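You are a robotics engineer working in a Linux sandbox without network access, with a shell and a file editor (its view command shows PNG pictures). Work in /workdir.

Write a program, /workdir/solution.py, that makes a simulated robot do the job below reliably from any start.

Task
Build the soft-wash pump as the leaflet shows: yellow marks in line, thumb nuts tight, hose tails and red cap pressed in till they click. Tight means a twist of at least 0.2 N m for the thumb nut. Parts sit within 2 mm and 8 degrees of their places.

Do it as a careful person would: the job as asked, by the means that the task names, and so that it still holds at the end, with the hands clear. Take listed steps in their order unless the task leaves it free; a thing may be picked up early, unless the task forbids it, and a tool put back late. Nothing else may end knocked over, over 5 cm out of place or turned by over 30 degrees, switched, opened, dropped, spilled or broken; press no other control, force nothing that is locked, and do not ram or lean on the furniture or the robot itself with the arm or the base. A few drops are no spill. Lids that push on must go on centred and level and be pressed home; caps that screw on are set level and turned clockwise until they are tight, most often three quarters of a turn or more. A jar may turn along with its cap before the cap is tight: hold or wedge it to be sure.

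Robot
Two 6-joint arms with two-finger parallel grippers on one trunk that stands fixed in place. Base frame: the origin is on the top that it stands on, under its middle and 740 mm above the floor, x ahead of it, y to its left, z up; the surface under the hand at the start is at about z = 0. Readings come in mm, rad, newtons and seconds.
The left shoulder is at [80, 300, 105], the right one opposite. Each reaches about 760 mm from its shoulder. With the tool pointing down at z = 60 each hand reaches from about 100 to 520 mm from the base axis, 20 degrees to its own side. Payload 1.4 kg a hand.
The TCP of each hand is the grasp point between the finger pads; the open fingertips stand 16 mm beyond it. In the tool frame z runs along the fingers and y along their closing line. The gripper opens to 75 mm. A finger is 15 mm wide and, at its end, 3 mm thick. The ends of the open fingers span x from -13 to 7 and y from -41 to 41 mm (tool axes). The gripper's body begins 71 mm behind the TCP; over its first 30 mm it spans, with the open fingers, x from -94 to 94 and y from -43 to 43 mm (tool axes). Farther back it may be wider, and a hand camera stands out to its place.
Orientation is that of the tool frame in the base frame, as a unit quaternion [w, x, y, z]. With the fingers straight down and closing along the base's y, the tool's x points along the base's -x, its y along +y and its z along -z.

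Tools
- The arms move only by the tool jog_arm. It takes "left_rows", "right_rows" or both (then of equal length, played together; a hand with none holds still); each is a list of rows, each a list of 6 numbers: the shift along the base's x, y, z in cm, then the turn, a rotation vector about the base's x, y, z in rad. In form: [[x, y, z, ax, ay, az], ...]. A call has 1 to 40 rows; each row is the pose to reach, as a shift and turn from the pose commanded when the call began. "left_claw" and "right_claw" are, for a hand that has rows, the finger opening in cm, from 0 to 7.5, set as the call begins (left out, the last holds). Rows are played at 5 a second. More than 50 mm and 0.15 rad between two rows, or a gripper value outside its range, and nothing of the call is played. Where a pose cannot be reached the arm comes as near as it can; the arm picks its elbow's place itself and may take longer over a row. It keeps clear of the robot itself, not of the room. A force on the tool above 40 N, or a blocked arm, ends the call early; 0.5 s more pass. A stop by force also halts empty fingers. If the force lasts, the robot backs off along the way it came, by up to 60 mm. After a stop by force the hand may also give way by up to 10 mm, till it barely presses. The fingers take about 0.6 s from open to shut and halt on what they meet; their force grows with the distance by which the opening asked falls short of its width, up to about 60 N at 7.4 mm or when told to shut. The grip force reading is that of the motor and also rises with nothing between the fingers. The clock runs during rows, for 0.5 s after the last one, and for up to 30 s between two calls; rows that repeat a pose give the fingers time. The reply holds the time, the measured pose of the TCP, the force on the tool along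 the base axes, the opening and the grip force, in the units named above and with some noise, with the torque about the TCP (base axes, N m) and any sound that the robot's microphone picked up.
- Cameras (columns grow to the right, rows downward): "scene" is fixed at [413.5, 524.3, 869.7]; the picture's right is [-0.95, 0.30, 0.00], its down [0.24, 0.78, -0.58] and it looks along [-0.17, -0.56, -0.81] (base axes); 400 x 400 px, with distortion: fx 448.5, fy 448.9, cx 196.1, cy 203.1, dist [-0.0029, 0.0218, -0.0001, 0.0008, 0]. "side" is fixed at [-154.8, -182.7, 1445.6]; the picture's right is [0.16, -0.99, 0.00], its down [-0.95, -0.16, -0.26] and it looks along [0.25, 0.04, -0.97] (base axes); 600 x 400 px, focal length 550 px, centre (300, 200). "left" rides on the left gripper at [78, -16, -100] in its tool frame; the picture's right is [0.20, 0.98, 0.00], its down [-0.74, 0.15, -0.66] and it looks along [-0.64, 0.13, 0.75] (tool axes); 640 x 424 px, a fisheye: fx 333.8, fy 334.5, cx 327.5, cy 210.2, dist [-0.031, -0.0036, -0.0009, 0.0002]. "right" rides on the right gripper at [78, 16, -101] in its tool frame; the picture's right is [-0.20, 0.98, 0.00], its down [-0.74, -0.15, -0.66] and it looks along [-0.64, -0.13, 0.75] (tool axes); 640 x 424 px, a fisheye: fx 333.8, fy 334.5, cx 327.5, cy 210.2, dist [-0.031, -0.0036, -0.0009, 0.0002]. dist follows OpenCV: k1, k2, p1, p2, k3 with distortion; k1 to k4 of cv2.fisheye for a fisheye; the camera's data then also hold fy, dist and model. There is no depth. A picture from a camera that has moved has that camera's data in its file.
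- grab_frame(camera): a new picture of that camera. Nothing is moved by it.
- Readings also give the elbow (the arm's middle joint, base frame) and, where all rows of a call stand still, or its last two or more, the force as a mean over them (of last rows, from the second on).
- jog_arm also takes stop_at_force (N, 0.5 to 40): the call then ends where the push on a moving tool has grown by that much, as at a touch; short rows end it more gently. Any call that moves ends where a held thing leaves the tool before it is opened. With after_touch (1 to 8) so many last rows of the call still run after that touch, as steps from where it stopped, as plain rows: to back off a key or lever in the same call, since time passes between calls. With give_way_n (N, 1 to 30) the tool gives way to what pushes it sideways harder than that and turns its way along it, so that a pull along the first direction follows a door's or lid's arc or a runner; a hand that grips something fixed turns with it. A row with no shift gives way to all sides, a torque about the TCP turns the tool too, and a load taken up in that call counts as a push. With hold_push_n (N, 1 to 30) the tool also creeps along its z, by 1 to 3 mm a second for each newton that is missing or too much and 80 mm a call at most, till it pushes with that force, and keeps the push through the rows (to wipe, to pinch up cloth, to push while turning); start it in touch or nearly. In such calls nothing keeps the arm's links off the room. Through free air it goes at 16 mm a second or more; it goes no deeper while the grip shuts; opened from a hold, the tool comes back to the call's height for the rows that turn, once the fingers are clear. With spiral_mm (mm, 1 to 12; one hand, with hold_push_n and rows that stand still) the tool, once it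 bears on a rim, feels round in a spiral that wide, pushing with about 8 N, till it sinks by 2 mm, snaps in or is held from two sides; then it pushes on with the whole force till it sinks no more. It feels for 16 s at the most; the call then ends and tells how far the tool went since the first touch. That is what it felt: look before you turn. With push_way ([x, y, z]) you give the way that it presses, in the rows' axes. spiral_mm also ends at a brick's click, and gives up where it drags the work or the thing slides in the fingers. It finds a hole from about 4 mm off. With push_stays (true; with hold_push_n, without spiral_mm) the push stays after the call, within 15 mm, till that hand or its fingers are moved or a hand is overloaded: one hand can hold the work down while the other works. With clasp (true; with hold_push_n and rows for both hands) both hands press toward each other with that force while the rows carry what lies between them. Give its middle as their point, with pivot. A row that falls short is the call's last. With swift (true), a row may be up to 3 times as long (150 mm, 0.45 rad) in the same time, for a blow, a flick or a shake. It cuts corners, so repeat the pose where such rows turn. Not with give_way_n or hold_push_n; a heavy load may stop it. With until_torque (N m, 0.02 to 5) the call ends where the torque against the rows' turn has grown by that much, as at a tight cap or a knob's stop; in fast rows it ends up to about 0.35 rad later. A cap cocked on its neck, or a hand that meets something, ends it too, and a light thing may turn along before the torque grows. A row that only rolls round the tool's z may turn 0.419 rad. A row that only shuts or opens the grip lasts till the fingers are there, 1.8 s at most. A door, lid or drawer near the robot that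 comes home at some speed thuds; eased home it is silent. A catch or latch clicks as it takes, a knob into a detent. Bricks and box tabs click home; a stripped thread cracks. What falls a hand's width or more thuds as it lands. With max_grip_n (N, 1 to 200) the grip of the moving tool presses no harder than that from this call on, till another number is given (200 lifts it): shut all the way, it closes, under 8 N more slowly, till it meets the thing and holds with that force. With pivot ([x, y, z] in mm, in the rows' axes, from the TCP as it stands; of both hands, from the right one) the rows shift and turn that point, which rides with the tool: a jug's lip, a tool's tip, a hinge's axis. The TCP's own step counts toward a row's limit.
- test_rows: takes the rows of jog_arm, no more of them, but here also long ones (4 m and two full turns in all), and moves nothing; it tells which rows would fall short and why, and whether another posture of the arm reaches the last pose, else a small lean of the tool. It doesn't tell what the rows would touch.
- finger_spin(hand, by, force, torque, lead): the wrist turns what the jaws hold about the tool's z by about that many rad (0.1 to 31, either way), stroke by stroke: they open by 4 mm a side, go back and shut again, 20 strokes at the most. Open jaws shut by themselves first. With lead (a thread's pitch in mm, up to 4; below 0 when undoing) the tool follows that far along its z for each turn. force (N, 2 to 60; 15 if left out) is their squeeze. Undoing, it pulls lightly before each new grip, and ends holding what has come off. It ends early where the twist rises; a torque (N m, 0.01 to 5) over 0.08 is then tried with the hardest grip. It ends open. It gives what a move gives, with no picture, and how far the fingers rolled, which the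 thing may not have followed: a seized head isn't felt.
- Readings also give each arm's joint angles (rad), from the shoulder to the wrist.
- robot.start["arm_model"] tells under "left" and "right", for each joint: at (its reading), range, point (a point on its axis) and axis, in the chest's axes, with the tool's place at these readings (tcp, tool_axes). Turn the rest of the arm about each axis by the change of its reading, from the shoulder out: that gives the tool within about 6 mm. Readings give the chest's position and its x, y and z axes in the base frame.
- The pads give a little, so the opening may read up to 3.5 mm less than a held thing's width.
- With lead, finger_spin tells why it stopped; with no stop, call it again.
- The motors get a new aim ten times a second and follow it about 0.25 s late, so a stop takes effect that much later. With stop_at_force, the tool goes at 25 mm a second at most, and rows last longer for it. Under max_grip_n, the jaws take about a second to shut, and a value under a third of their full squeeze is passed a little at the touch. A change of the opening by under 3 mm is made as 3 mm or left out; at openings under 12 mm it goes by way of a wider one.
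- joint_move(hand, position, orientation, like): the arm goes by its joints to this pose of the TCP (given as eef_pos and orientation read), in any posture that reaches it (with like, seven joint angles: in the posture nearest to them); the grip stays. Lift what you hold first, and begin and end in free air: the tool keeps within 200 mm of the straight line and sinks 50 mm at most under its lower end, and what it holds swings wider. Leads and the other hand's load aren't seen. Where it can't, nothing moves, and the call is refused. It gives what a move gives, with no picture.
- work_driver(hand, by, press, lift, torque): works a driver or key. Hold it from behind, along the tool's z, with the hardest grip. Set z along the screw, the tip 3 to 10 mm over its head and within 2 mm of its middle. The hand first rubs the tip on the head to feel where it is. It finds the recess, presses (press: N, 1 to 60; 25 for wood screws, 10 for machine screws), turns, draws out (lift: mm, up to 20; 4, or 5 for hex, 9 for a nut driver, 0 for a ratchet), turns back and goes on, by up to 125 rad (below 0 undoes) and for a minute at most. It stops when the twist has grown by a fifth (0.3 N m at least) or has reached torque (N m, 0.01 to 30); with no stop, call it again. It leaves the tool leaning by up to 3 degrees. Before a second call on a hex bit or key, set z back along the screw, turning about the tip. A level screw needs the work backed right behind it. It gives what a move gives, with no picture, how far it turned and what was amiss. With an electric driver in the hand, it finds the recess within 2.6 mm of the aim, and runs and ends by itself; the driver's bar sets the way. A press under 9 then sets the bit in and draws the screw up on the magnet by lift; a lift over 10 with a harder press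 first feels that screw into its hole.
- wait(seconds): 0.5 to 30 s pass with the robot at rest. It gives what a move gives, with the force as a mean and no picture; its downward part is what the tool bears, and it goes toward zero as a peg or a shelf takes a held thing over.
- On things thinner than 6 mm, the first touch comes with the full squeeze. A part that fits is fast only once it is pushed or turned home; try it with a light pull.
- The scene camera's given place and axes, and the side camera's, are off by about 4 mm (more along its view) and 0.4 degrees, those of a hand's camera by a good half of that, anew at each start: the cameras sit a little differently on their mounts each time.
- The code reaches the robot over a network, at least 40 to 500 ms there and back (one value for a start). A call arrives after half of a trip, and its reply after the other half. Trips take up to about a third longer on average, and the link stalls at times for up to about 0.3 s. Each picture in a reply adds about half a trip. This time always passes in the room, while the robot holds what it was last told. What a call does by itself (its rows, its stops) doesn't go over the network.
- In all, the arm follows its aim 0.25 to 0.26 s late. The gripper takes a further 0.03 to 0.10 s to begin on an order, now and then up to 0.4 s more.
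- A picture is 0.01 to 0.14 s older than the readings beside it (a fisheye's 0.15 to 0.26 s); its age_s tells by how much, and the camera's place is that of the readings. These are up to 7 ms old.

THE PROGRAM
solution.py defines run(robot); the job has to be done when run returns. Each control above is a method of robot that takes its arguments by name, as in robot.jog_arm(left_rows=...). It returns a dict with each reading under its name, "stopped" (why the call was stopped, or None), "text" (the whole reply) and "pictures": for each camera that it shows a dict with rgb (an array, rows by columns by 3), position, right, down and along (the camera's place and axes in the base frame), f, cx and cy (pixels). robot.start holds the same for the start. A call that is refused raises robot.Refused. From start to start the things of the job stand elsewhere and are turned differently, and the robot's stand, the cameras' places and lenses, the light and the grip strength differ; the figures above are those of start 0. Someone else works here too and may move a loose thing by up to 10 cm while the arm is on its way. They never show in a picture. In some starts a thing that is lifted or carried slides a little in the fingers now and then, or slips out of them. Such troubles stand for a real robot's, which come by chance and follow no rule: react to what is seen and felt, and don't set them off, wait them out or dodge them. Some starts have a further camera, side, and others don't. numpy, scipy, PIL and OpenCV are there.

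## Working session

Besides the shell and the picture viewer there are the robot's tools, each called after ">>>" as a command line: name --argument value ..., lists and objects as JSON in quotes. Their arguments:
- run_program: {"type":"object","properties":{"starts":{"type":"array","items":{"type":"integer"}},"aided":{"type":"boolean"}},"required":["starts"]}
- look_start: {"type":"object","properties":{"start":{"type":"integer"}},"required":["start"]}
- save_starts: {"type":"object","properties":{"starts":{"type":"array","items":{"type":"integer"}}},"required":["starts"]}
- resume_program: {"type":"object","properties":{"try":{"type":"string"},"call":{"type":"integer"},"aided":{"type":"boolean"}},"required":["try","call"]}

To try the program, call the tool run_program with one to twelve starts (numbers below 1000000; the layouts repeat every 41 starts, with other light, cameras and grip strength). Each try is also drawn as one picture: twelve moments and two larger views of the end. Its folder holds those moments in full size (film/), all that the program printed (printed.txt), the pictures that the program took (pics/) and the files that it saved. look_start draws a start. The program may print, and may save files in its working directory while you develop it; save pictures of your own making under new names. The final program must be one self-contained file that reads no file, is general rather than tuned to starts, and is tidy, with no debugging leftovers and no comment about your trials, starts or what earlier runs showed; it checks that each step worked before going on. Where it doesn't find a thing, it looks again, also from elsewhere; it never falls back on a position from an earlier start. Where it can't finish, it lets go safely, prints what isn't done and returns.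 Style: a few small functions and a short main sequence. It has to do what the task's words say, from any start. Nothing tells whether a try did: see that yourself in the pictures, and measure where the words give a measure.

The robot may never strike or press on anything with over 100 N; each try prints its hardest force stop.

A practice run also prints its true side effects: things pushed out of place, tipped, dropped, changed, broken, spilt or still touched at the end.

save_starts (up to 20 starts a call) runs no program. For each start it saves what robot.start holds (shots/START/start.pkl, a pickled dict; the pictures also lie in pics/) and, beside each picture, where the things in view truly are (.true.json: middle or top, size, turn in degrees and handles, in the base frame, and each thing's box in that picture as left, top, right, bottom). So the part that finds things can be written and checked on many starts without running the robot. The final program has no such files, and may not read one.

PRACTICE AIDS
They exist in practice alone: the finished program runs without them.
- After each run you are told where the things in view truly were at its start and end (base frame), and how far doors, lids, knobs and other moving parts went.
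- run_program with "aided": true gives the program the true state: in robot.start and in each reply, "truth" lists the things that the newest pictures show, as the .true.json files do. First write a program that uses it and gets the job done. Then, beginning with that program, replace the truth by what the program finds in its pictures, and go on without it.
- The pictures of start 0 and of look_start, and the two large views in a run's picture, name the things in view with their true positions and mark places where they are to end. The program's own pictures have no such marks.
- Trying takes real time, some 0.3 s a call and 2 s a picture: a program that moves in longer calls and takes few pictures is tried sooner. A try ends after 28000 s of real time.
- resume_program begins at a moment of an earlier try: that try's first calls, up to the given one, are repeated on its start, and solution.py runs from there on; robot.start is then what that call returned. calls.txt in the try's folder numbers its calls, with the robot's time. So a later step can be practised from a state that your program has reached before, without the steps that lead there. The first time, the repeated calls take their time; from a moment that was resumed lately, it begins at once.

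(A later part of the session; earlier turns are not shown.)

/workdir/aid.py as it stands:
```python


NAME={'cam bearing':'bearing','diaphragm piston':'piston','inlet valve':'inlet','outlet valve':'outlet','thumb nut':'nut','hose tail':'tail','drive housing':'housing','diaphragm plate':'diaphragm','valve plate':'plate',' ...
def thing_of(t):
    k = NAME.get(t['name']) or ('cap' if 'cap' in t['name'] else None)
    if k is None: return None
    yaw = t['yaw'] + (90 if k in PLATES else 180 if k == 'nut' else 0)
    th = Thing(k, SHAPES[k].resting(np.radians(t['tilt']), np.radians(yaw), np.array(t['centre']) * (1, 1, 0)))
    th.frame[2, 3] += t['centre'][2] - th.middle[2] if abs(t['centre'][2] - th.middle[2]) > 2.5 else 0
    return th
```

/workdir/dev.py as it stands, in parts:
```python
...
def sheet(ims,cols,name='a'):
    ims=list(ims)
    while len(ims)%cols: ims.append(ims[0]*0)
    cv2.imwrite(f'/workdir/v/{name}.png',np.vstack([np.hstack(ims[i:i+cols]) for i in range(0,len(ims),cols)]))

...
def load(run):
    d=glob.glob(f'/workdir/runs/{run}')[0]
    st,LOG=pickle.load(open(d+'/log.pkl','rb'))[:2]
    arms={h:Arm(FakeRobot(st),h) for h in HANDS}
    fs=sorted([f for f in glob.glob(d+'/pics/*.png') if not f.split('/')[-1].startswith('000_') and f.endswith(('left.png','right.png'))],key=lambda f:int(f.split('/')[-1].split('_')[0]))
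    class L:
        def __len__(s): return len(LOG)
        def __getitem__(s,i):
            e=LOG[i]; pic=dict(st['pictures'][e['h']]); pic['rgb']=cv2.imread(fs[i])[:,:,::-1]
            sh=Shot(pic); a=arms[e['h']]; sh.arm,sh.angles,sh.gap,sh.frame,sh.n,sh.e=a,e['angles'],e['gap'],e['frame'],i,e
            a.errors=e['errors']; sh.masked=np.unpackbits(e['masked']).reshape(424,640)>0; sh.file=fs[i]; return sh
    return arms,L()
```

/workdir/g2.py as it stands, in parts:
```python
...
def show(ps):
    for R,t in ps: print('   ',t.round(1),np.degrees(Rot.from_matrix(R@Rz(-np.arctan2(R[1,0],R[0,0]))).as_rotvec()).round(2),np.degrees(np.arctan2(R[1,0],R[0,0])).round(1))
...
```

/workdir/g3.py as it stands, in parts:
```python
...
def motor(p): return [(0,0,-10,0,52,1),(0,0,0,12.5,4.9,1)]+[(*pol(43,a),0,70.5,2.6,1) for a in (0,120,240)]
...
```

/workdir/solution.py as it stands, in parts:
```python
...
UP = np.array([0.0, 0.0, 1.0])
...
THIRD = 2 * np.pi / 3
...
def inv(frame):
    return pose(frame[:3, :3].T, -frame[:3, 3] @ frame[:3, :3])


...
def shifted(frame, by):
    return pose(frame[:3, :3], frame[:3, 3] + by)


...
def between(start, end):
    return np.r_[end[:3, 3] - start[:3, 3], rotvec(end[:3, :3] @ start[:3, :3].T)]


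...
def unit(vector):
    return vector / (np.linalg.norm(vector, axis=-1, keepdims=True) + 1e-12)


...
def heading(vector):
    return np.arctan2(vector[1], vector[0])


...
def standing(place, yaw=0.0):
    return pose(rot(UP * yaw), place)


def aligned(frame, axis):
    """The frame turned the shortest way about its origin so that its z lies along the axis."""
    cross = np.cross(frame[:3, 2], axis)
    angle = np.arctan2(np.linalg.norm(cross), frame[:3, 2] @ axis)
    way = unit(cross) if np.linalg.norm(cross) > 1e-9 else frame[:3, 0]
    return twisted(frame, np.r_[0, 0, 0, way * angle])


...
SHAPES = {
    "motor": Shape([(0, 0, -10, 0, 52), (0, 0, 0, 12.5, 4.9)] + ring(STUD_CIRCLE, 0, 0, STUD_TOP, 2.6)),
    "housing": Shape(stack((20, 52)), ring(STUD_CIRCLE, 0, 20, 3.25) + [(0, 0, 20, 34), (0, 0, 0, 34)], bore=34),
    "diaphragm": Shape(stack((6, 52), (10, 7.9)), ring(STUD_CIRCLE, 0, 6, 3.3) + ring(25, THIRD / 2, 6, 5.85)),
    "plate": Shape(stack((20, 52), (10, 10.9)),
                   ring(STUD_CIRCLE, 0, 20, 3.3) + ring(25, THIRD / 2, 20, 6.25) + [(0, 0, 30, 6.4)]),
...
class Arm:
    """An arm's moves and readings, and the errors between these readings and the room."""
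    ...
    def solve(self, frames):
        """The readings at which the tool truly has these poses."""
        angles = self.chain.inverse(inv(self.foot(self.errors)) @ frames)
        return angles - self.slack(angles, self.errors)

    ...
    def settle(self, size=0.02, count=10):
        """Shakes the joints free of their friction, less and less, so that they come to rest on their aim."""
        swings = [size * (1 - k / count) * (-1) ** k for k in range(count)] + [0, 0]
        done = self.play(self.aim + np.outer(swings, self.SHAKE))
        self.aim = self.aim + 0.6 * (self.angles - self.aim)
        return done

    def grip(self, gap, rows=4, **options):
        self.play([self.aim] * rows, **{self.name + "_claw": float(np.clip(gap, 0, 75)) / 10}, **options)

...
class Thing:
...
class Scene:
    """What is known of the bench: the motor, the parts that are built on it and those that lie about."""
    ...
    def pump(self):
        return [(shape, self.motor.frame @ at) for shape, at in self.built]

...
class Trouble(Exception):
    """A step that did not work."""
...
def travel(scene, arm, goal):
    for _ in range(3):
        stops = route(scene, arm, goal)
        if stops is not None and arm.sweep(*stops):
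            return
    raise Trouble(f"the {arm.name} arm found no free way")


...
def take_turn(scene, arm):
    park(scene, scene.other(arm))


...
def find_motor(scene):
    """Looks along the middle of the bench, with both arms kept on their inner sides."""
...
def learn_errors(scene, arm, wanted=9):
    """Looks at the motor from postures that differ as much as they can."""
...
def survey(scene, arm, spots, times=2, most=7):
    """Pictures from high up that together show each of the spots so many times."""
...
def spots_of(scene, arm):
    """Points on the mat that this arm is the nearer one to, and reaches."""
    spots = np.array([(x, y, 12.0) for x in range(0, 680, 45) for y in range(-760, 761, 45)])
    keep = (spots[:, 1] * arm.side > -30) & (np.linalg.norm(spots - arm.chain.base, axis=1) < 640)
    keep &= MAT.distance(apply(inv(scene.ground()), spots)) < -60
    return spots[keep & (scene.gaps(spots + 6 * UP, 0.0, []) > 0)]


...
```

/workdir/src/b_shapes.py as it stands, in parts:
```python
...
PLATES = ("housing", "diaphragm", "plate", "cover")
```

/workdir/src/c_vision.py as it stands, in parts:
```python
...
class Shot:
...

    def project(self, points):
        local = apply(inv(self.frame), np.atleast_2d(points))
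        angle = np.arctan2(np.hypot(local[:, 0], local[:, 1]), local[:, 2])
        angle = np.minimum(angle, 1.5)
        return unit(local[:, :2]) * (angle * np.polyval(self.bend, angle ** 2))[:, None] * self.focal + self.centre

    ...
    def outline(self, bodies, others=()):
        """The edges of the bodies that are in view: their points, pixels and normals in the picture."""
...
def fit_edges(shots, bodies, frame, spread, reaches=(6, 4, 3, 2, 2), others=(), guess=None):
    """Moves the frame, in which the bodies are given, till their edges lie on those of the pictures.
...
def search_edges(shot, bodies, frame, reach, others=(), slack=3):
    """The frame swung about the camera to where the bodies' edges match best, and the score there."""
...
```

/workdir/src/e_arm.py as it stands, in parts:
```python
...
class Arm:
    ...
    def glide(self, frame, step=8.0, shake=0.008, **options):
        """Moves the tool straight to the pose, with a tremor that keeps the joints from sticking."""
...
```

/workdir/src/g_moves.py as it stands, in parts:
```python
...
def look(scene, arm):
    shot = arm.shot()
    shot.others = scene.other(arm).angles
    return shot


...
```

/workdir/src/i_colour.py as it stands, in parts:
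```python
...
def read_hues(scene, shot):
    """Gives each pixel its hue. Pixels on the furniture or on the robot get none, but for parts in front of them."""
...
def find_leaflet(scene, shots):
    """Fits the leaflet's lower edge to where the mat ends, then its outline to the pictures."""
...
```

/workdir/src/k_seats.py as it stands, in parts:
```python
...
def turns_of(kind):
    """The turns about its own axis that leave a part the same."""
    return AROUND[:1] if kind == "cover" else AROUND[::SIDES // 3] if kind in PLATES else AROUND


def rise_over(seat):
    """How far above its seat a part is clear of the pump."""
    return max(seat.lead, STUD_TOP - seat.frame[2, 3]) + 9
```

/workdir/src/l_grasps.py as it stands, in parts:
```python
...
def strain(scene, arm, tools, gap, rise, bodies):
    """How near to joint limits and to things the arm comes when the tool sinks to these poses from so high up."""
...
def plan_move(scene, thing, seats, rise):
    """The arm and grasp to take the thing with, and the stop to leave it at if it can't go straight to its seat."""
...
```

```bash
cd /workdir; python3 - <<'E'
def sub(f,a,b):
    s=open(f).read(); assert a in s,(f,a); open(f,'w').write(s.replace(a,b,1))
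sub('src/c_vision.py','''    def project(self, points):''','''    def close_up(self):
        """The same shot for things between the fingers, and the fingers as bodies that may hide them."""
        view, tool = copy.copy(self), self.arm.tool(self.angles)
        view.masked = np.zeros_like(self.masked)
        return view, [(block, tool @ at) for block, at in self.arm.fingers(self.gap + 1)]

    def project(self, points):''')
E
cat > src/m_handling.py <<'E'


# ---------------------------------------------------------------- picking up and putting down

def locate(scene, shot, thing, reach):
    """Fits a resting thing anew in a picture from close by."""
    view, fingers = shot.close_up()
    others = scene.bodies(thing) + fingers
    start = search_edges(view, thing.body, thing.frame, reach, others)[0]
    fit = fit_edges([view], thing.body, start, RESTING, others=others, guess=thing.frame)
    note(shot, 'locate', thing.kind, between(thing.frame, fit.frame) * DEG, fit, draw=[(thing.body, fit.frame, others)])
    if fit.share < 0.4:
        raise Trouble(f"the {thing.kind} is not where it was seen")
    thing.frame = fit.frame


def pick(scene, arm, thing, grasp):
    hold = HOLDS[thing.kind]
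    take_turn(scene, arm)
    arm.grip(hold.width + PICK_SLACK, rows=1)
    travel(scene, arm, arm.solve(shifted(thing.frame @ grasp, UP * HOVER)))
    arm.settle(0.015, 6)
    locate(scene, look(scene, arm), thing, 25)
    arm.glide(shifted(thing.frame @ grasp, UP * 12))
    arm.settle(0.015, 8)
    locate(scene, look(scene, arm), thing, 8)
    for _ in range(3):
        arm.glide(thing.frame @ grasp, 4)
        miss = between(arm.tool(), thing.frame @ grasp)
        note(None, 'grasp miss', miss * DEG)
        if np.linalg.norm(miss[:3]) < 1.5:
            break
        arm.settle(0.012, 6)
    held = inv(arm.tool()) @ thing.frame
    arm.grip(0, max_grip_n=hold.force)
    note(None, 'gap', arm.gap, hold.width, arm.reply[arm.name + '_gripper_force'])
    if not -4.5 < arm.gap - hold.width < 2.5:
        arm.grip(hold.width + PICK_SLACK)
        arm.glide(shifted(arm.tool(), UP * HOVER))
        raise Trouble(f"the {thing.kind} was missed")
    held = aligned(held, unit(held[:3, 2] * (1, 0, 1)))
    held[1, 3] = inv(grasp)[1, 3]
    arm.held = Thing(thing.kind, held)
    scene.loose.remove(thing)
    arm.glide(shifted(arm.tool(arm.aim), UP * HOVER), 12, 0)
    arm.settle(0.015, 6)
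    refit_held(scene, look(scene, arm))


def refit_held(scene, shot):
    """Measures where the part sits in the fingers."""
    arm, held = shot.arm, shot.arm.held
    if arm.gap < HOLDS[held.kind].width - 5:
        arm.held = None
        raise Trouble(f"the {held.kind} slipped out of the fingers")
    view, fingers = shot.close_up()
    tool = arm.tool(shot.angles)
    others = fingers + (scene.pump() if held.kind not in PLATES else [])
    spread = [2.5] * 3 + [0.04 if held.kind in PLATES else 0.015] * 3
    start = search_edges(view, held.body, tool @ held.frame, 8, others)[0]
    fit = fit_edges([view], held.body, start, spread, (4, 3, 2, 2), others, tool @ held.frame)
    note(shot, 'held', between(held.frame, inv(tool) @ fit.frame) * DEG, fit, draw=[(held.body, fit.frame, others)])
    held.frame = inv(tool) @ fit.frame


def let_go(scene, arm, rise):
    arm.grip(HOLDS[arm.held.kind].width + RELEASE_SLACK + 1)
    arm.held = None
    arm.glide(shifted(arm.tool(arm.aim), UP * rise), 10)


def best_tool(scene, arm, frames, rise, bodies):
    """The tool pose that brings the held part to one of the frames most easily."""
    tools = frames @ inv(arm.held.frame)
    costs = strain(scene, arm, tools, HOLDS[arm.held.kind].width + RELEASE_SLACK, rise, bodies)
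    note(None, 'best tool', costs.min())
    if costs.min() >= NEVER:
        raise Trouble(f"the {arm.held.kind} sits badly in the fingers")
    return tools[costs.argmin()]


def put_down(scene, arm, stop):
    kind = arm.held.kind
    tool = best_tool(scene, arm, stop.release @ (AROUND[:1] if kind in PLATES else AROUND), HOVER, scene.bodies())
    travel(scene, arm, arm.solve(shifted(tool, UP * HOVER)))
    arm.glide(shifted(tool, UP * 8))
    arm.settle(0.015, 8)
    arm.glide(shifted(tool, -UP), 3)
    let_go(scene, arm, HOVER)
    scene.loose.append(Thing(kind, stop.rest))
E
cat > src/n_seating.py <<'E'


# ---------------------------------------------------------------- seating a part

def sight_seat(scene, arm, seat):
    """Sees the held part and the pump in one picture; gives the tool pose that seats the part, and the part's offset."""
    shot = look(scene, arm)
    refit_held(scene, shot)
    part = arm.tool() @ arm.held.frame
    others = [(arm.held.shape, part)]
    start = search_edges(shot, scene.built, scene.motor.frame, 12, others)[0]
    fit = fit_edges([shot], scene.built, start, [3, 3, 3, 0.012, 0.012, 0.012], (5, 4, 3, 2, 2), others, scene.motor.frame)
    offset = inv(fit.frame @ seat.frame) @ part
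    yaw = heading(aligned(offset, UP)[:3, 0])
    if seat.kind in PLATES:
        yaw = np.round(yaw / THIRD) * THIRD
    note(shot, 'pump', between(scene.motor.frame, fit.frame) * DEG, fit, draw=[(scene.built, fit.frame, others)])
    offset = between(standing((0, 0, 0), yaw), offset)
    note(None, 'OFFSET', (offset - np.r_[0, 0, seat.lead, 0, 0, 0]) * DEG, arm.force)
    return fit.frame @ seat.frame @ standing((0, 0, 0), yaw) @ inv(arm.held.frame), offset


def line_up(scene, arm, seat, tool, height):
    """Brings the part right over its seat, at this height."""
    for _ in range(4):
        arm.glide(shifted(tool, UP * height))
        arm.settle()
        tool, offset = sight_seat(scene, arm, seat)
        if np.hypot(*offset[:2]) < 0.6 and np.linalg.norm(offset[3:]) < 0.015:
            break
    return tool


def seat_part(scene, arm, seat):
    frames = scene.motor.frame @ seat.frame @ turns_of(seat.kind)
    bodies = scene.bodies() + [(arm.held.shape, frames[0])]
    rise = rise_over(seat)
    tool = best_tool(scene, arm, frames, rise, bodies)
    travel(scene, arm, arm.solve(shifted(tool, UP * rise)))
    arm.settle()
    tool, offset = sight_seat(scene, arm, seat)
    for _ in range(4):
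        tool = line_up(scene, arm, seat, tool, seat.lead + 5)
        arm.glide(shifted(tool, UP * (seat.lead - 7)), 1.5)
        tool, offset = sight_seat(scene, arm, seat)
        if offset[2] < seat.lead - 2.5:
            break
    else:
        raise Trouble(f"the {seat.kind} did not go in")
    arm.glide(shifted(tool, -UP * 4), 4)
    tool, offset = sight_seat(scene, arm, seat)
    let_go(scene, arm, rise + 5)
    scene.built.append((SHAPES[seat.kind], seat.frame))
    note(look(scene, arm), 'done', seat.kind, draw=[(scene.built, scene.motor.frame, [])])


def mount(scene, seat):
    for _ in range(5):
        thing = next(thing for thing in scene.loose if thing.kind == seat.kind)
        seats = scene.motor.frame @ seat.frame @ turns_of(seat.kind)[:3 if seat.kind in PLATES else 1]
        arm, grasp, stop, cost = plan_move(scene, thing, seats, rise_over(seat))
        note(None, 'PLAN', seat.kind, arm.name, thing.middle, np.arctan2(-grasp[2, 0], -grasp[2, 2]), stop and stop.rest[:3, 3], cost)
        pick(scene, arm, thing, grasp)
        if stop is None:
            return seat_part(scene, arm, seat)
        put_down(scene, arm, stop)
E
cat > dbg.py <<'E'


import pickle as _pk, traceback as _tb, io as _io, os as _os, base64 as _b64, zlib as _zl
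np.set_printoptions(suppress=True, linewidth=200, precision=1)
LOG, MOVES, DEG, NOTES = [], [], np.array([1, 1, 1, 57.3, 57.3, 57.3]), []
_shot = Arm.shot
def _s(self):
    s = _shot(self)
    s.n = len(LOG); CALLS[0] += 1
    LOG.append(dict(h=self.name, angles=s.angles, gap=self.gap, frame=s.frame, errors=self.errors.copy(), t=self.reply['time_s'], masked=np.packbits(s.masked), draw=[], text=[]))
    return s
Arm.shot = _s
CALLS = [0]
def note(shot, *items, draw=()):
    def f(x):
        if isinstance(x, Fit): return 'sh %.2f/%d' % (x.share, x.count)
        if isinstance(x, float): return '%.2f' % x
        return str(x)
    text = ' '.join(map(f, items))
    NOTES.append('c%d ' % CALLS[0] + ('#%d ' % shot.n if shot is not None else '') + text)
    if shot is not None:
        LOG[shot.n]['text'].append(text); LOG[shot.n]['others'] = getattr(shot, 'others', None)
        for bodies, frame, others in draw:
            view = shot.close_up()[0] if len(bodies) == 1 and bodies[0][0] is not SHAPES['motor'] else shot
            LOG[shot.n]['draw'].append(view.outline([(s, frame @ a) for s, a in bodies], others)[1].astype(np.float32))
            LOG[shot.n].setdefault('fits', []).append(([(next(k for k in SHAPES if SHAPES[k] is s), a) for s, a in bodies], frame))
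class _Proxy:
    def __init__(s, r): s.r = r; s.start = r.start; s.Refused = r.Refused
    def __getattr__(s, name):
        fn = getattr(s.r, name)
        if name == 'grab_frame': return fn
        def call(**o):
            rep = fn(**o); CALLS[0] += 1
            if 'truth' in rep: TRUTH[0] = rep['truth']
            for l in rep['text'].split('\n'):
                if l and not (l.startswith(('left_', 'right_', 'time_s', 'chest')) or 'joints allow' in l): note(None, '  !', l[:300])
            return rep
        return call
TRUTH = [None]
_play = Arm.play
def _p(self, path, **o):
    a0, q0 = self.aim, self.angles
    r = _play(self, path, **o)
    MOVES.append(dict(c=CALLS[0], h=self.name, aim0=a0, q0=q0, path=np.array(path), q=self.angles, o=o, force=self.force, moment=self.reply[self.name + '_moment'], gap=self.gap))
    return r
Arm.play = _p
class _P(_pk.Pickler):
    def persistent_id(s, o):
        if isinstance(o, _Proxy): return 'robot'
        if isinstance(o, type) and globals().get(o.__name__) is o and o.__module__ == Arm.__module__: return 'class ' + o.__name__
        if isinstance(o, Shape):
            for k in SHAPES:
                if SHAPES[k] is o: return 'shape ' + k
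        if isinstance(o, Shot): return 'none'
        if isinstance(o, dict) and 'pictures' in o: return 'reply'
def checkpoint(scene, name):
    b = _io.BytesIO(); _P(b).dump((CALLS[0], scene)); open('cp_%s.pkl' % name, 'wb').write(b.getvalue()); note(None, 'CHECKPOINT', name)
def restore(robot, data):
    class U(_pk.Unpickler):
        def persistent_load(s, i): return robot if i == 'robot' else robot.start if i == 'reply' else None if i == 'none' else globals()[i[6:]] if i[0] == 'c' else SHAPES[i[6:]]
    CALLS[0], scene = U(_io.BytesIO(data)).load()
    return scene
_run = run
def run(robot):
    try:
        _run(_Proxy(robot))
    except Exception:
        note(None, _tb.format_exc()); print(_tb.format_exc()[-600:])
    open('notes.txt', 'w').write('\n'.join(NOTES) + '\n')
    _pk.dump(({k: v for k, v in robot.start.items() if k != 'truth'}, LOG, MOVES), open('log.pkl', 'wb'))
E
cat > mk.sh <<'E'
#!/bin/bash
# mk.sh [test file] [checkpoint]: development build
cd /workdir; cat src/[a-y]_*.py aid.py ${1:-src/z_main.py} dbg.py > solution.py
if [ -n "$2" ]; then echo "SAVED = _zl.decompress(_b64.b64decode('$(python3 -c "import sys,zlib,base64;print(base64.b64encode(zlib.compress(open('$2','rb').read())).decode())")'))" >> solution.py
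python3 -c "
import pickle,pickletools
for op,a,_ in pickletools.genops(open('$2','rb').read()):
    if op.name.startswith('BININT'): print('resume at call',a); break"
else echo "SAVED = None" >> solution.py; fi
python3 -m py_compile solution.py
E
cat > t.py <<'E'


def run(robot):
    if SAVED: scene = restore(robot, SAVED)
    else:
        scene = Scene(robot)
        find_motor(scene)
        for arm in scene.arms: learn_errors(scene, arm)
        shots = [s for arm in scene.arms[::-1] for s in survey(scene, arm, spots_of(scene, arm))]
        for s in shots: read_hues(scene, s); LOG[s.n]['note'] = 'survey'; LOG[s.n]['others'] = s.others
        find_leaflet(scene, shots)
        truth = robot.start['truth']; truth = truth['things'] if isinstance(truth, dict) else truth
        scene.loose = [t for t in map(thing_of, truth) if t]
        checkpoint(scene, 0)
    for k, seat in enumerate(STEPS[:4]):
        if k >= len(scene.built) - 1:
            mount(scene, seat)
            checkpoint(scene, k + 1)
E
cat > show.py <<'E'
# show.py RUN n n n ... [-c crop] : pictures with the fitted outlines
from dev import *
a=sys.argv[2:]; crop=0; sc=1.0; cols=3; plain='-p' in a
if plain: a.remove('-p')
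for fl in ('-c','-s','-n'):
    if fl in a:
        i=a.index(fl); v=float(a[i+1]); del a[i:i+2]
        if fl=='-c': crop=int(v)
        elif fl=='-s': sc=v
        else: cols=int(v)
d=glob.glob(f'/workdir/runs/{sys.argv[1]}*')[0]; LOG=pickle.load(open(d+'/log.pkl','rb'))[1]
fs=sorted([f for f in glob.glob(d+'/pics/*.png') if f.endswith(('left.png','right.png'))],key=lambda f:int(f.split('/')[-1].split('_')[0]))[-len(LOG):]
ns=[k for x in a for k in (range(int(x.split('-')[0]),int(x.split('-')[1])+1) if '-' in x else [int(x)])]; ims=[]
for n in ns:
    e=LOG[n]; im=(255*(cv2.imread(fs[n])/255.)**.6).astype(np.uint8)
    m=(e['draw'][0].min(0)+e['draw'][0].max(0))/2 if e['draw'] and len(e['draw'][0]) else np.array([320,180])
    M=np.array([[sc,0,sc*(crop/2-m[0])],[0,sc,sc*(crop/2-m[1])]]) if crop else np.array([[sc,0,0],[0,sc,0.]]); M[:,2]+=(sc-1)/2*0
    im=cv2.warpAffine(im,M,(int(crop*sc),)*2 if crop else (int(640*sc),int(424*sc)),flags=cv2.INTER_CUBIC)
    for px,col in zip([] if plain else e['draw'],[(255,255,0),(255,0,255),(0,255,255)]*3):
        for u in px@M[:,:2].T+M[:,2]: cv2.circle(im,tuple(np.round(u).astype(int)),0 if sc<2 else 1,col,-1)
    cv2.putText(im,f'{n} '+' '.join(t.split()[0] for t in e['text']),(3,12),0,0.42,(0,255,255),1); ims.append(im)
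sheet(ims,min(cols,len(ims)))
E
./mk.sh t.py
```

```text
(no output)
```

>>> run_program --starts '[1,4]' --aided true

```text
start 1: the program ran to its end; ended at 538 s after 254 calls; force stops 0; side effects: none; picture: runs/013_start1/film.png
truly, at the start (base frame, mm): cam bearing middle [179.0, -392.0, 6.0], turned 105.0 degrees; drive housing middle [186.0, -170.0, 10.0], turned 59.0 degrees; diaphragm plate middle [162.0, 4.0, 8.0], turned 24.0 degrees; diaphragm piston middle [445.0, -261.0, 8.0], turned -123.0 degrees; inlet valve middle [247.0, -514.0, 8.0], turned 147.0 degrees; diaphragm piston middle [484.0, -247.0, 8.0], turned -161.0 degrees; inlet valve middle [348.0, -555.0, 8.0], turned 116.0 degrees; diaphragm piston middle [481.0, -471.0, 8.0], turned 136.0 degrees; inlet valve middle [483.0, -303.0, 8.0], turned -160.0 degrees; valve plate middle [378.0, -47.0, 15.0], turned -85.0 degrees; outlet valve middle [197.0, -301.0, 8.0], turned -145.0 degrees; pump cover middle [513.0, 192.0, 22.0], turned -58.0 degrees; thumb nut middle [541.0, -476.0, 13.0], turned -109.0 degrees; thumb nut middle [105.0, -449.0, 13.0], turned 34.0 degrees; thumb nut middle [491.0, -562.0, 13.0], turned -87.0 degrees; hose tail middle [549.0, -566.0, 8.0], turned 41.0 degrees
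truly, at the end (base frame, mm): cam bearing middle [355.0, -215.0, 108.0], turned 169.0 degrees; drive housing middle [355.0, -216.0, 112.0], turned 30.0 degrees; diaphragm plate middle [355.0, -216.0, 130.0], turned -90.0 degrees; diaphragm piston middle [369.0, -194.0, 127.0], turned -151.0 degrees; inlet valve middle [247.0, -514.0, 8.0], turned 147.0 degrees; diaphragm piston middle [484.0, -247.0, 8.0], turned -161.0 degrees; inlet valve middle [348.0, -555.0, 8.0], turned 116.0 degrees; diaphragm piston middle [481.0, -471.0, 8.0], turned 136.0 degrees; inlet valve middle [483.0, -303.0, 8.0], turned -160.0 degrees; valve plate middle [378.0, -47.0, 15.0], turned -85.0 degrees; outlet valve middle [197.0, -301.0, 8.0], turned -145.0 degrees; pump cover middle [513.0, 192.0, 22.0], turned -58.0 degrees; thumb nut middle [541.0, -476.0, 13.0], turned -109.0 degrees; thumb nut middle [105.0, -449.0, 13.0], turned 34.0 degrees; thumb nut middle [491.0, -562.0, 13.0], turned -87.0 degrees; hose tail middle [549.0, -566.0, 8.0], turned 41.0 degrees

start 4: the program ran to its end; ended at 363 s after 172 calls; force stops 0; side effects: sw bearing is still touched; sw motor is still touched; picture: runs/013_start4/film.png
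truly, at the start (base frame, mm): cam bearing middle [243.0, 98.0, 6.0], turned -16.0 degrees; drive housing middle [197.0, 423.0, 10.0], turned 74.0 degrees; diaphragm plate middle [375.0, 534.0, 8.0], turned 111.0 degrees; diaphragm piston middle [472.0, 50.0, 8.0], turned -144.0 degrees; inlet valve middle [306.0, 92.0, 8.0], turned 155.0 degrees; diaphragm piston middle [143.0, 223.0, 8.0], turned 22.0 degrees; inlet valve middle [228.0, -142.0, 8.0], turned 132.0 degrees; diaphragm piston middle [252.0, 272.0, 8.0], turned 180.0 degrees; inlet valve middle [183.0, 83.0, 8.0], turned 35.0 degrees; valve plate middle [360.0, 381.0, 15.0], turned -103.0 degrees; outlet valve middle [343.0, -183.0, 8.0], turned -44.0 degrees; pump cover middle [601.0, 462.0, 22.0], turned 92.0 degrees; thumb nut middle [497.0, -125.0, 13.0], turned -162.0 degrees; thumb nut middle [166.0, 173.0, 13.0], turned 41.0 degrees; thumb nut middle [102.0, 115.0, 13.0], turned -70.0 degrees; hose tail middle [465.0, 116.0, 8.0], turned -128.0 degrees
truly, at the end (base frame, mm): cam bearing middle [357.0, 183.0, 122.0], turned 52.0 degrees; drive housing middle [197.0, 423.0, 10.0], turned 74.0 degrees; diaphragm plate middle [375.0, 534.0, 8.0], turned 111.0 degrees; diaphragm piston middle [472.0, 50.0, 8.0], turned -144.0 degrees; inlet valve middle [306.0, 92.0, 8.0], turned 155.0 degrees; diaphragm piston middle [143.0, 223.0, 8.0], turned 22.0 degrees; inlet valve middle [228.0, -142.0, 8.0], turned 132.0 degrees; diaphragm piston middle [252.0, 272.0, 8.0], turned 180.0 degrees; inlet valve middle [183.0, 83.0, 8.0], turned 35.0 degrees; valve plate middle [360.0, 381.0, 15.0], turned -103.0 degrees; outlet valve middle [343.0, -183.0, 8.0], turned -44.0 degrees; pump cover middle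 [601.0, 462.0, 22.0], turned 92.0 degrees; thumb nut middle [497.0, -125.0, 13.0], turned -162.0 degrees; thumb nut middle [166.0, 173.0, 13.0], turned 41.0 degrees; thumb nut middle [102.0, 115.0, 13.0], turned -70.0 degrees; hose tail middle [465.0, 116.0, 8.0], turned -128.0 degrees
Traceback (most recent call last):
  File "solution.py", line 1548, in run
    _run(_Proxy(robot))
    ~~~~^^^^^^^^^^^^^^^
  File "solution.py", line 1481, in run
    mount(scene, seat)
    ~~~~~^^^^^^^^^^^^^
  File "solution.py", line 1453, in mount
    return seat_part(scene, arm, seat)
  File "solution.py", line 1437, in seat_part
    raise Trouble(f"the {seat.kind} did not go in")
<run_path>.Trouble: the bearing did not go in
```

```bash
cd /workdir; cut -c1-150 runs/013_start1/notes.txt
```

```text
c108 CHECKPOINT 0
c108 PLAN bearing right [ 179. -392.    6.] 0.25 None 4.11
c113 #35 locate bearing [-7.9 -1.8 -0.8 -0.2  0.2 -0. ] sh 0.71/170
c116 #36 locate bearing [ 0.6 -0.5  0.1  0.  -0.3  0.2] sh 0.60/171
c117 grasp miss [-0.4 -0.  -1.7 -0.   0.1  0.3]
c119 grasp miss [-0.3 -0.4 -1.5 -0.1  0.3  0.1]
c121 grasp miss [-0.4 -0.7 -1.6  0.1  0.6 -0.2]
c123 gap 30.30 32 52.50
c126 #37 held [ 0.  -0.1  0.5  0.1  0.1 -0. ] sh 0.62/138
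c126 best tool 3.03
c129 #38 held [-0.9  0.   0.1 -0.1  0.   0. ] sh 0.56/135
c129 #38 pump [ 0.7  0.9 -1.6  0.1  0.3 -0.4] sh 0.70/388
c129 OFFSET [-0.6 -2.5 68.5 -0.1 -0.   0. ] [0.5 0.2 0.2]
c132 #39 held [ 0.1  0.2 -0.2 -0.1  0.1  0. ] sh 0.58/135
c132 #39 pump [ 0.4  0.5 -0.8  0.   0.4  0.3] sh 0.67/416
c132 OFFSET [ 0.4 -0.2  3.2  0.2  0.   0. ] [ 1.4  0.8 -0.2]
c134 #40 held [ 0.4 -0.  -0.7 -0.1 -0.2  0. ] sh 0.50/137
c134 #40 pump [-0.   1.3 -0.9  0.1  0.4  0.3] sh 0.65/394
c134 OFFSET [ 0.2 -0.2  0.1  0.4 -0.5  0. ] [2.  0.5 5.3]
c137 #41 held [-0.1  0.   0.3  0.   0.2 -0. ] sh 0.56/137
c137 #41 pump [ 0.5  0.8 -0.8  0.1  0.2  0.3] sh 0.66/424
c137 OFFSET [-0.4  0.4  4.5  0.1  0.3  0. ] [ 1.5  0.7 -0.2]
c139 #42 held [ 0.2  0.  -0.3 -0.   0.   0. ] sh 0.50/137
c139 #42 pump [-0.1  1.1 -0.5  0.1  0.5  0.3] sh 0.69/391
c139 OFFSET [ 0.2  0.5 -0.2  0.3 -0.4  0. ] [2.2 0.8 5.1]
c142 #43 held [-0.1  0.   0.1 -0.2  0.2  0. ] sh 0.55/137
c142 #43 pump [ 0.4  1.  -0.6  0.1  0.2  0.3] sh 0.66/422
c142 OFFSET [-1.5  0.4  5.1  0.2  0.5  0. ] [ 0.4  0.  -0.4]
c145 #44 held [ 0.  -0.1  0.1 -0.1  0.3  0. ] sh 0.55/137
c145 #44 pump [ 0.4  0.4 -1.2  0.1  0.1  0.2] sh 0.67/428
c145 OFFSET [0.2 0.2 5.7 0.  0.5 0. ] [-0.2  0.  -1.7]
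c147 #45 held [ 0.1  0.1 -0.2 -0.2  0.2  0.1] sh 0.62/137
c147 #45 pump [-0.   0.6 -0.7  0.2  0.4  0.2] sh 0.71/391
c147 OFFSET [ 0.7  0.3 -0.1  0.6 -1.   0. ] [2.  1.3 3.6]
c150 #46 held [ 0.   0.1 -0.   0.   0.5 -0. ] sh 0.58/137
c150 #46 pump [-0.1  0.6 -0.3  0.   0.4  0.3] sh 0.66/423
c150 OFFSET [-1.3  0.4  4.8  0.3  0.5  0. ] [ 1.7  0.5 -0.3]
c153 #47 held [ 0.5 -0.1 -0.6 -0.1  0.2  0. ] sh 0.62/139
c153 #47 pump [ 0.   0.7 -0.4  0.   0.4  0.2] sh 0.65/426
c153 OFFSET [-1.6 -0.2  5.2  0.1  0.4  0. ] [ 0.3 -0.4 -0.6]
c156 #48 held [-0.1  0.   0.2 -0.1  0.4  0. ] sh 0.62/139
c156 #48 pump [-0.   0.7 -0.3  0.   0.4  0.2] sh 0.68/430
c156 OFFSET [ 0.1 -0.3  4.6  0.1  0.4  0. ] [0.3 0.4 1.3]
c158 #49 held [ 0.1  0.1  0.1 -0.2  0.4  0.1] sh 0.63/139
c158 #49 pump [-0.   1.3 -0.9 -0.   0.1  0.4] sh 0.69/387
c158 OFFSET [ 1.7  0.  -3.8  0.5  0.5  0. ] [4.4 1.3 3.8]
c160 #50 held [-0.1  0.1  0.5 -0.2  0.5  0.1] sh 0.63/139
c160 #50 pump [-2.3  1.1 -0.4 -0.1 -0.9  0.5] sh 0.72/387
c160 OFFSET [ 2.2  0.1 -5.2  0.8  0.7  0. ] [1.2 0.5 7. ]
c163 #51 done bearing
c163 CHECKPOINT 1
c163 PLAN housing right [ 186. -170.   10.] 0.40 None 4.76
c167 #52 locate housing [-5.8 -0.1  2.6 -0.  -0.2 -0.2] sh 0.97/355
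c170 #53 locate housing [-0.5  0.3  0.4 -0.   0.1  0. ] sh 0.96/309
c171 grasp miss [-0.1  0.5 -1.6  0.1  0.1 -0. ]
c173 grasp miss [-0.6 -0.9  0.2 -0.   0.   0.2]
c174 gap 17.90 18 51.80
c177 #54 held [-3.   0.5  1.1 -1.  -0.  -2.9] sh 0.96/258
c177 best tool 1.87
c180 #55 held [-0.  -0.1  0.2 -0.1  0.1 -0.1] sh 0.93/258
c180 #55 pump [ 0.8 -1.3 -0.2  0.1  0.  -0.6] sh 0.55/362
c180 OFFSET [-0.3  2.7  7.5 -0.2  0.3  0.9] [-0.3  0.  -2. ]
c183 #56 held [-0.   0.  -0.  -0.  -0.1 -0. ] sh 0.93/258
c183 #56 pump [ 0.6 -0.8 -0.5 -0.9 -0.3  0. ] sh 0.72/332
c183 OFFSET [-1.  -1.3  4.5  0.8  0.4 -0.7] [-1.3  1.  -1.7]
c186 #57 held [ 0.  0. -0.  0.  0.  0.] sh 0.93/258
c186 #57 pump [ 0.8 -0.5 -0.6 -0.6 -0.3 -0. ] sh 0.63/346
c186 OFFSET [-1.  -0.9  5.4 -0.2  0.   0.1] [-0.9 -0.2 -2.4]
c189 #58 held [ 0.  -0.  -0.  -0.   0.  -0.1] sh 0.93/258
c189 #58 pump [ 0.5 -0.9 -0.4 -0.2 -0.1 -0.1] sh 0.61/349
c189 OFFSET [ 0.9  0.   4.3 -0.5 -0.3  0.4] [ 1.1  1.2 -0.9]
c192 #59 held [-0.  0. -0.  0. -0. -0.] sh 0.94/258
c192 #59 pump [ 0.6 -1.3 -0.6 -0.5 -0.1 -0.2] sh 0.59/338
c192 OFFSET [-1.1 -1.2  5.   0.   0.1 -0.2] [-2.4 -0.3 -2.5]
c194 #60 held [-0.  -0.1  0.1  0.  -0.   0.1] sh 0.93/258
c194 #60 pump [ 0.3 -0.4 -0.6 -0.8 -0.3  0. ] sh 0.74/274
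c194 OFFSET [ 0.7 -1.1 -5.1  0.3  0.5 -0.3] [2.7 2.2 1.3]
c196 #61 held [ 0.   0.1 -0.2 -0.1  0.1 -0.1] sh 0.90/258
c196 #61 pump [-0.5  0.8  0.  -0.1 -0.2 -0.2] sh 0.70/303
c196 OFFSET [  0.6  -0.8 -69.3  -0.1  -0.4   0.4] [1.8 1.4 4. ]
c199 #62 done housing
c199 CHECKPOINT 2
c199 PLAN diaphragm right [162.   4.   8.] 0.40 None 3.97
c203 #63 locate diaphragm [-4.9 -0.4 -0.1 -0.  -0.1 -0.2] sh 0.86/325
c206 #64 locate diaphragm [-1.1  0.3 -0.2 -0.1  0.1  0.1] sh 0.81/330
c207 grasp miss [ 0.5 -0.4 -3.9 -0.4 -0.  -0.1]
c209 grasp miss [ 1.6  0.1  0.   0.  -0.1 -0.2]
c211 grasp miss [ 0.9  0.8  1.4  0.1 -0.3  0.1]
c213 gap 14.50 15.80 51.70
c216 #65 held [ 0.3  0.4 -0.1  0.1  0.1 -0.1] sh 0.81/276
c216 best tool 1.44
c219 #66 held [-0.  -0.1  0.2  0.1 -0.1  0. ] sh 0.79/278
c219 #66 pump [-0.2 -0.6  0.6  0.  -0.1  0. ] sh 0.70/288
c219 OFFSET [-0.4  2.2  9.7 -0.7 -0.   0.2] [-0.7  0.1 -0.5]
c222 #67 held [ 0.  -0.  -0.   0.   0.1  0.1] sh 0.80/278
c222 #67 pump [-0.5 -0.6  0.4  0.2  0.1  0.1] sh 0.72/261
c222 OFFSET [-0.5 -0.   4.5 -0.2 -0.1 -0.2] [-0.6 -0.7 -0.8]
c224 #68 held [-0.  0. -0.  0. -0.  0.] sh 0.81/278
c224 #68 pump [-0.3 -1.1  0.3 -0.1  0.   0.1] sh 0.83/222
c224 OFFSET [ 0.1  0.3 -4.1  0.1 -0.  -0.3] [2.6 0.1 1.6]
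c226 #69 held [ 0.1  0.1 -0.2 -0.1  0.1 -0.1] sh 0.77/277
c226 #69 pump [-0.4 -0.5  1.  -0.7 -0.3  0.1] sh 0.68/288
c226 OFFSET [ -0.3   0.1 -52.3   0.7   0.7  -0.1] [2.8 0.6 3.4]
c229 #70 done diaphragm
c229 CHECKPOINT 3
c229 PLAN piston right [ 445.  -261.     7.8] 0.25 None 3.37
c233 #71 locate piston [-9.8 -0.9 -1.4  0.3 -0.3  0.1] sh 0.80/83
c236 #72 locate piston [-0.1 -0.6  0.4  0.1 -0.2 -0.1] sh 0.65/88
c237 grasp miss [-0.4 -0.3 -0.3 -0.1  0.1  0. ]
c238 gap 16.30 17.80 51.80
c241 #73 held [-0.3  0.9  0.6 -0.   0.1  0. ] sh 0.47/55
c241 best tool 2.36
c244 #74 held [-0.2 -0.2 -1.7  0.   0.4 -0. ] sh 0.50/58
c244 #74 pump [-0.5  0.1 -1.3 -0.2  0.7  0.1] sh 0.80/498
c244 OFFSET [-0.3 -1.1 58.7  0.1 -0.3 -0. ] [-0.4  0.4 -0.7]
c247 #75 held [-0.5  0.2  1.9  0.1 -0.  -0. ] sh 0.55/56
c247 #75 pump [-0.1 -0.1 -1.9 -0.2  0.6 -0.2] sh 0.66/565
c247 OFFSET [ 0.6  0.1  3.3 -0.2  0.1  0. ] [1.4 0.  0.9]
c249 #76 held [-0.1  0.4  0.4  0.   0.1 -0. ] sh 0.50/34
c249 #76 pump [ 0.3 -0.3 -1.7 -0.2  0.8 -0.9] sh 0.64/570
c249 OFFSET [-0.4  0.7 -6.6 -0.1 -0.1 -0. ] [2.1 2.2 2.1]
c251 #77 held [-0.2 -0.1  0.3 -0.   0.1  0. ] sh 0.53/34
c251 #77 pump [ 0.3 -0.7 -1.9 -0.2  0.7 -0.6] sh 0.64/570
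c251 OFFSET [ 0.5  0.5 -7.2 -0.1  0.  -0. ] [0.7 1.3 2.3]
c254 #78 done piston
c254 CHECKPOINT 4
```

```bash
cd /workdir; cut -c1-150 runs/013_start4/notes.txt | head -70
```

```text
c105 CHECKPOINT 0
c105 PLAN bearing left [243.  98.   6.] 0.50 None 2.27
c109 #33 locate bearing [ 1.8 -0.2 -2.9  0.6  0.8  0.4] sh 0.63/171
c112 #34 locate bearing [ 1.6 -2.4 -1.2 -0.3 -0.6 -0.7] sh 0.66/171
c113 grasp miss [-0.8  1.2 -3.3  0.4  0.2 -0.1]
c115 grasp miss [-0.4  0.4 -1.3  0.2  0.4 -0.2]
c116 gap 30.90 32 52.80
c119 #35 held [-0.4  1.4 -0.6 -0.  -0.7  0. ] sh 0.66/146
c119 best tool 0.87
c122 #36 held [-1.8  0.2  1.6 -0.1  0.6  0. ] sh 0.64/148
c122 #36 pump [ 0.9  1.9 -3.3  0.4  0.1  0.4] sh 0.77/366
c122 OFFSET [ 0.7 -1.1 70.7 -0.   0.1 -0. ] [-0.8 -0.1 -1.6]
c125 #37 held [ 0.5  0.  -0.7 -0.1  0.   0. ] sh 0.63/150
c125 #37 pump [ 1.2  2.7 -3.4  0.8 -0.3  0.3] sh 0.75/349
c125 OFFSET [-0.3 -1.3  5.9 -0.5  0.4 -0. ] [-0.3 -0.4 -1.3]
c128 #38 held [-0.1  0.1  0.3 -0.1  0.2  0.1] sh 0.66/145
c128 #38 pump [ 1.2  2.1 -3.   0.9 -0.6 -0. ] sh 0.69/343
c128 OFFSET [ 0.5  0.9  4.5 -0.2  0.7 -0. ] [0.4 0.  0.4]
c131 #39 held [ 0.1 -0.  -0.1 -0.1  0.3  0.1] sh 0.67/147
c131 #39 pump [ 0.9  1.7 -3.1  0.7 -0.4  0. ] sh 0.75/346
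c131 OFFSET [ 1.   0.1  5.7  0.2 -0.  -0. ] [ 0.7  0.4 -0.4]
c134 #40 held [ 0.1  0.  -0.1 -0.   0.2  0. ] sh 0.70/145
c134 #40 pump [ 0.9  1.9 -3.3  0.8 -0.4  0. ] sh 0.71/346
c134 OFFSET [ 0.6 -0.3  6.4 -0.2 -0.3 -0. ] [1.6 0.1 0.3]
c136 #41 held [ 0.  -0.1 -0.  -0.   0.4  0. ] sh 0.67/145
c136 #41 pump [ 0.6  1.8 -3.3  0.8 -0.4  0.1] sh 0.77/352
c136 OFFSET [ 6.3 -1.9  0.7 -0.6 -1.2 -0. ] [ 1.6 -0.9  4.3]
c139 #42 held [ 0.1  0.  -0.2  0.   0.  -0. ] sh 0.72/144
c139 #42 pump [ 0.5  2.  -3.6  0.7  0.1  0.3] sh 0.74/345
c139 OFFSET [ 1.8 -0.5  5.9 -0.1 -0.9 -0. ] [ 0.   0.7 -1. ]
c142 #43 held [ 0.1 -0.1 -0.1 -0.   0.1  0. ] sh 0.69/143
c142 #43 pump [ 0.6  2.3 -3.5  0.8 -0.   0.2] sh 0.77/345
c142 OFFSET [ 1.4 -1.1  5.3 -0.3 -0.2 -0. ] [ 2.4 -0.9  0.1]
c145 #44 held [ 0.1 -0.  -0.1  0.   0.1 -0. ] sh 0.70/142
c145 #44 pump [ 0.7  2.1 -3.8  0.7 -0.   0.2] sh 0.79/341
c145 OFFSET [ 0.5  1.   5.7 -0.  -0.1 -0. ] [-0.6  0.8 -2.1]
c148 #45 held [ 0.  -0.  -0.  -0.   0.1  0. ] sh 0.73/143
c148 #45 pump [ 0.7  1.5 -3.7  0.7 -0.   0.1] sh 0.80/347
c148 OFFSET [ 0.7  0.5  6.   0.2 -0.2 -0. ] [-0.4  1.9 -1.6]
c150 #46 held [-0.   0.1  0.1  0.2  0.  -0.1] sh 0.67/141
c150 #46 pump [ 0.4  1.9 -3.9  0.7  0.   0.1] sh 0.70/335
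c150 OFFSET [ 5.1 -0.2  1.3 -0.6 -1.5 -0. ] [ 2.3 -0.6  4.7]
c153 #47 held [-0.  0.  0. -0.  0.  0.] sh 0.70/142
c153 #47 pump [ 0.7  1.9 -3.5  0.6 -0.1  0.2] sh 0.78/329
c153 OFFSET [ 0.2  1.5  5.7  0.1 -0.  -0. ] [ 1.7  0.2 -0.4]
c156 #48 held [ 0.  -0.  -0.   0.1 -0.  -0.1] sh 0.71/143
c156 #48 pump [ 0.5  1.7 -3.5  0.6  0.   0.1] sh 0.74/335
c156 OFFSET [ 0.4  1.1  5.8 -0.  -0.4 -0. ] [3.6 1.2 2. ]
c159 #49 held [ 0.   0.  -0.  -0.1 -0.1  0. ] sh 0.71/141
c159 #49 pump [ 0.2  1.5 -3.4  0.6 -0.2  0.1] sh 0.76/337
c159 OFFSET [ 0.3  0.6  5.5  0.1  0.1 -0. ] [3.1 0.1 1.5]
c162 #50 held [ 0.  -0.  -0.1 -0.   0.1  0. ] sh 0.72/141
c162 #50 pump [ 0.2  1.7 -3.5  0.6 -0.2 -0.3] sh 0.76/342
c162 OFFSET [ 0.7 -0.2  5.8 -0.1 -0.3 -0. ] [ 1.1  1.2 -0.1]
c164 #51 held [ 0.2 -0.1 -0.2  0.2  0.1 -0.1] sh 0.67/141
c164 #51 pump [ 0.2  1.6 -3.8  0.7  0.  -0. ] sh 0.78/334
c164 OFFSET [ 5.  -0.7  1.5 -0.7 -1.8 -0. ] [2.  0.4 2.9]
c167 #52 held [-0.2  0.1  0.2  0.2 -0.2 -0.1] sh 0.71/139
c167 #52 pump [-0.1  1.4 -3.4  0.6  0.1 -0.1] sh 0.75/339
c167 OFFSET [ 2.   0.5  3.9  0.2 -0.5 -0. ] [ 0.9  1.3 -1.6]
c170 #53 held [-0.   0.  -0.  -0.1 -0.1  0. ] sh 0.70/142
c170 #53 pump [ 0.3  1.8 -3.5  0.7 -0.  -0.1] sh 0.77/337
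c170 OFFSET [ 0.2  0.1  5.6 -0.1 -0.  -0. ] [-1.   1.4 -2. ]
c172 #54 held [ 0.2 -0.1 -0.2  0.1  0.1 -0.1] sh 0.65/141
c172 #54 pump [ 0.1  1.5 -3.8  0.7  0.1  0. ] sh 0.72/332
c172 OFFSET [ 4.8 -1.   1.4 -0.8 -1.9 -0. ] [0.1 0.5 3.2]
c172 Traceback (most recent call last):
  File "solution.py", line 1548, in run
    _run(_Proxy(robot))
    ~~~~^^^^^^^^^^^^^^^
```

```bash
cd /workdir; python3 show.py 013_start1 40 50 51 60 68 75 76 78 -n 3 -s 0.85; cp v/a.png v/b.png; python3 show.py 013_start4 40 41 46 -n 3 -s 0.85; python3 -c "
import cv2,numpy as np
cv2.imwrite('v/a.png',np.vstack([cv2.imread('v/b.png'),cv2.imread('v/a.png')]))"
```

```text
(no output)
```

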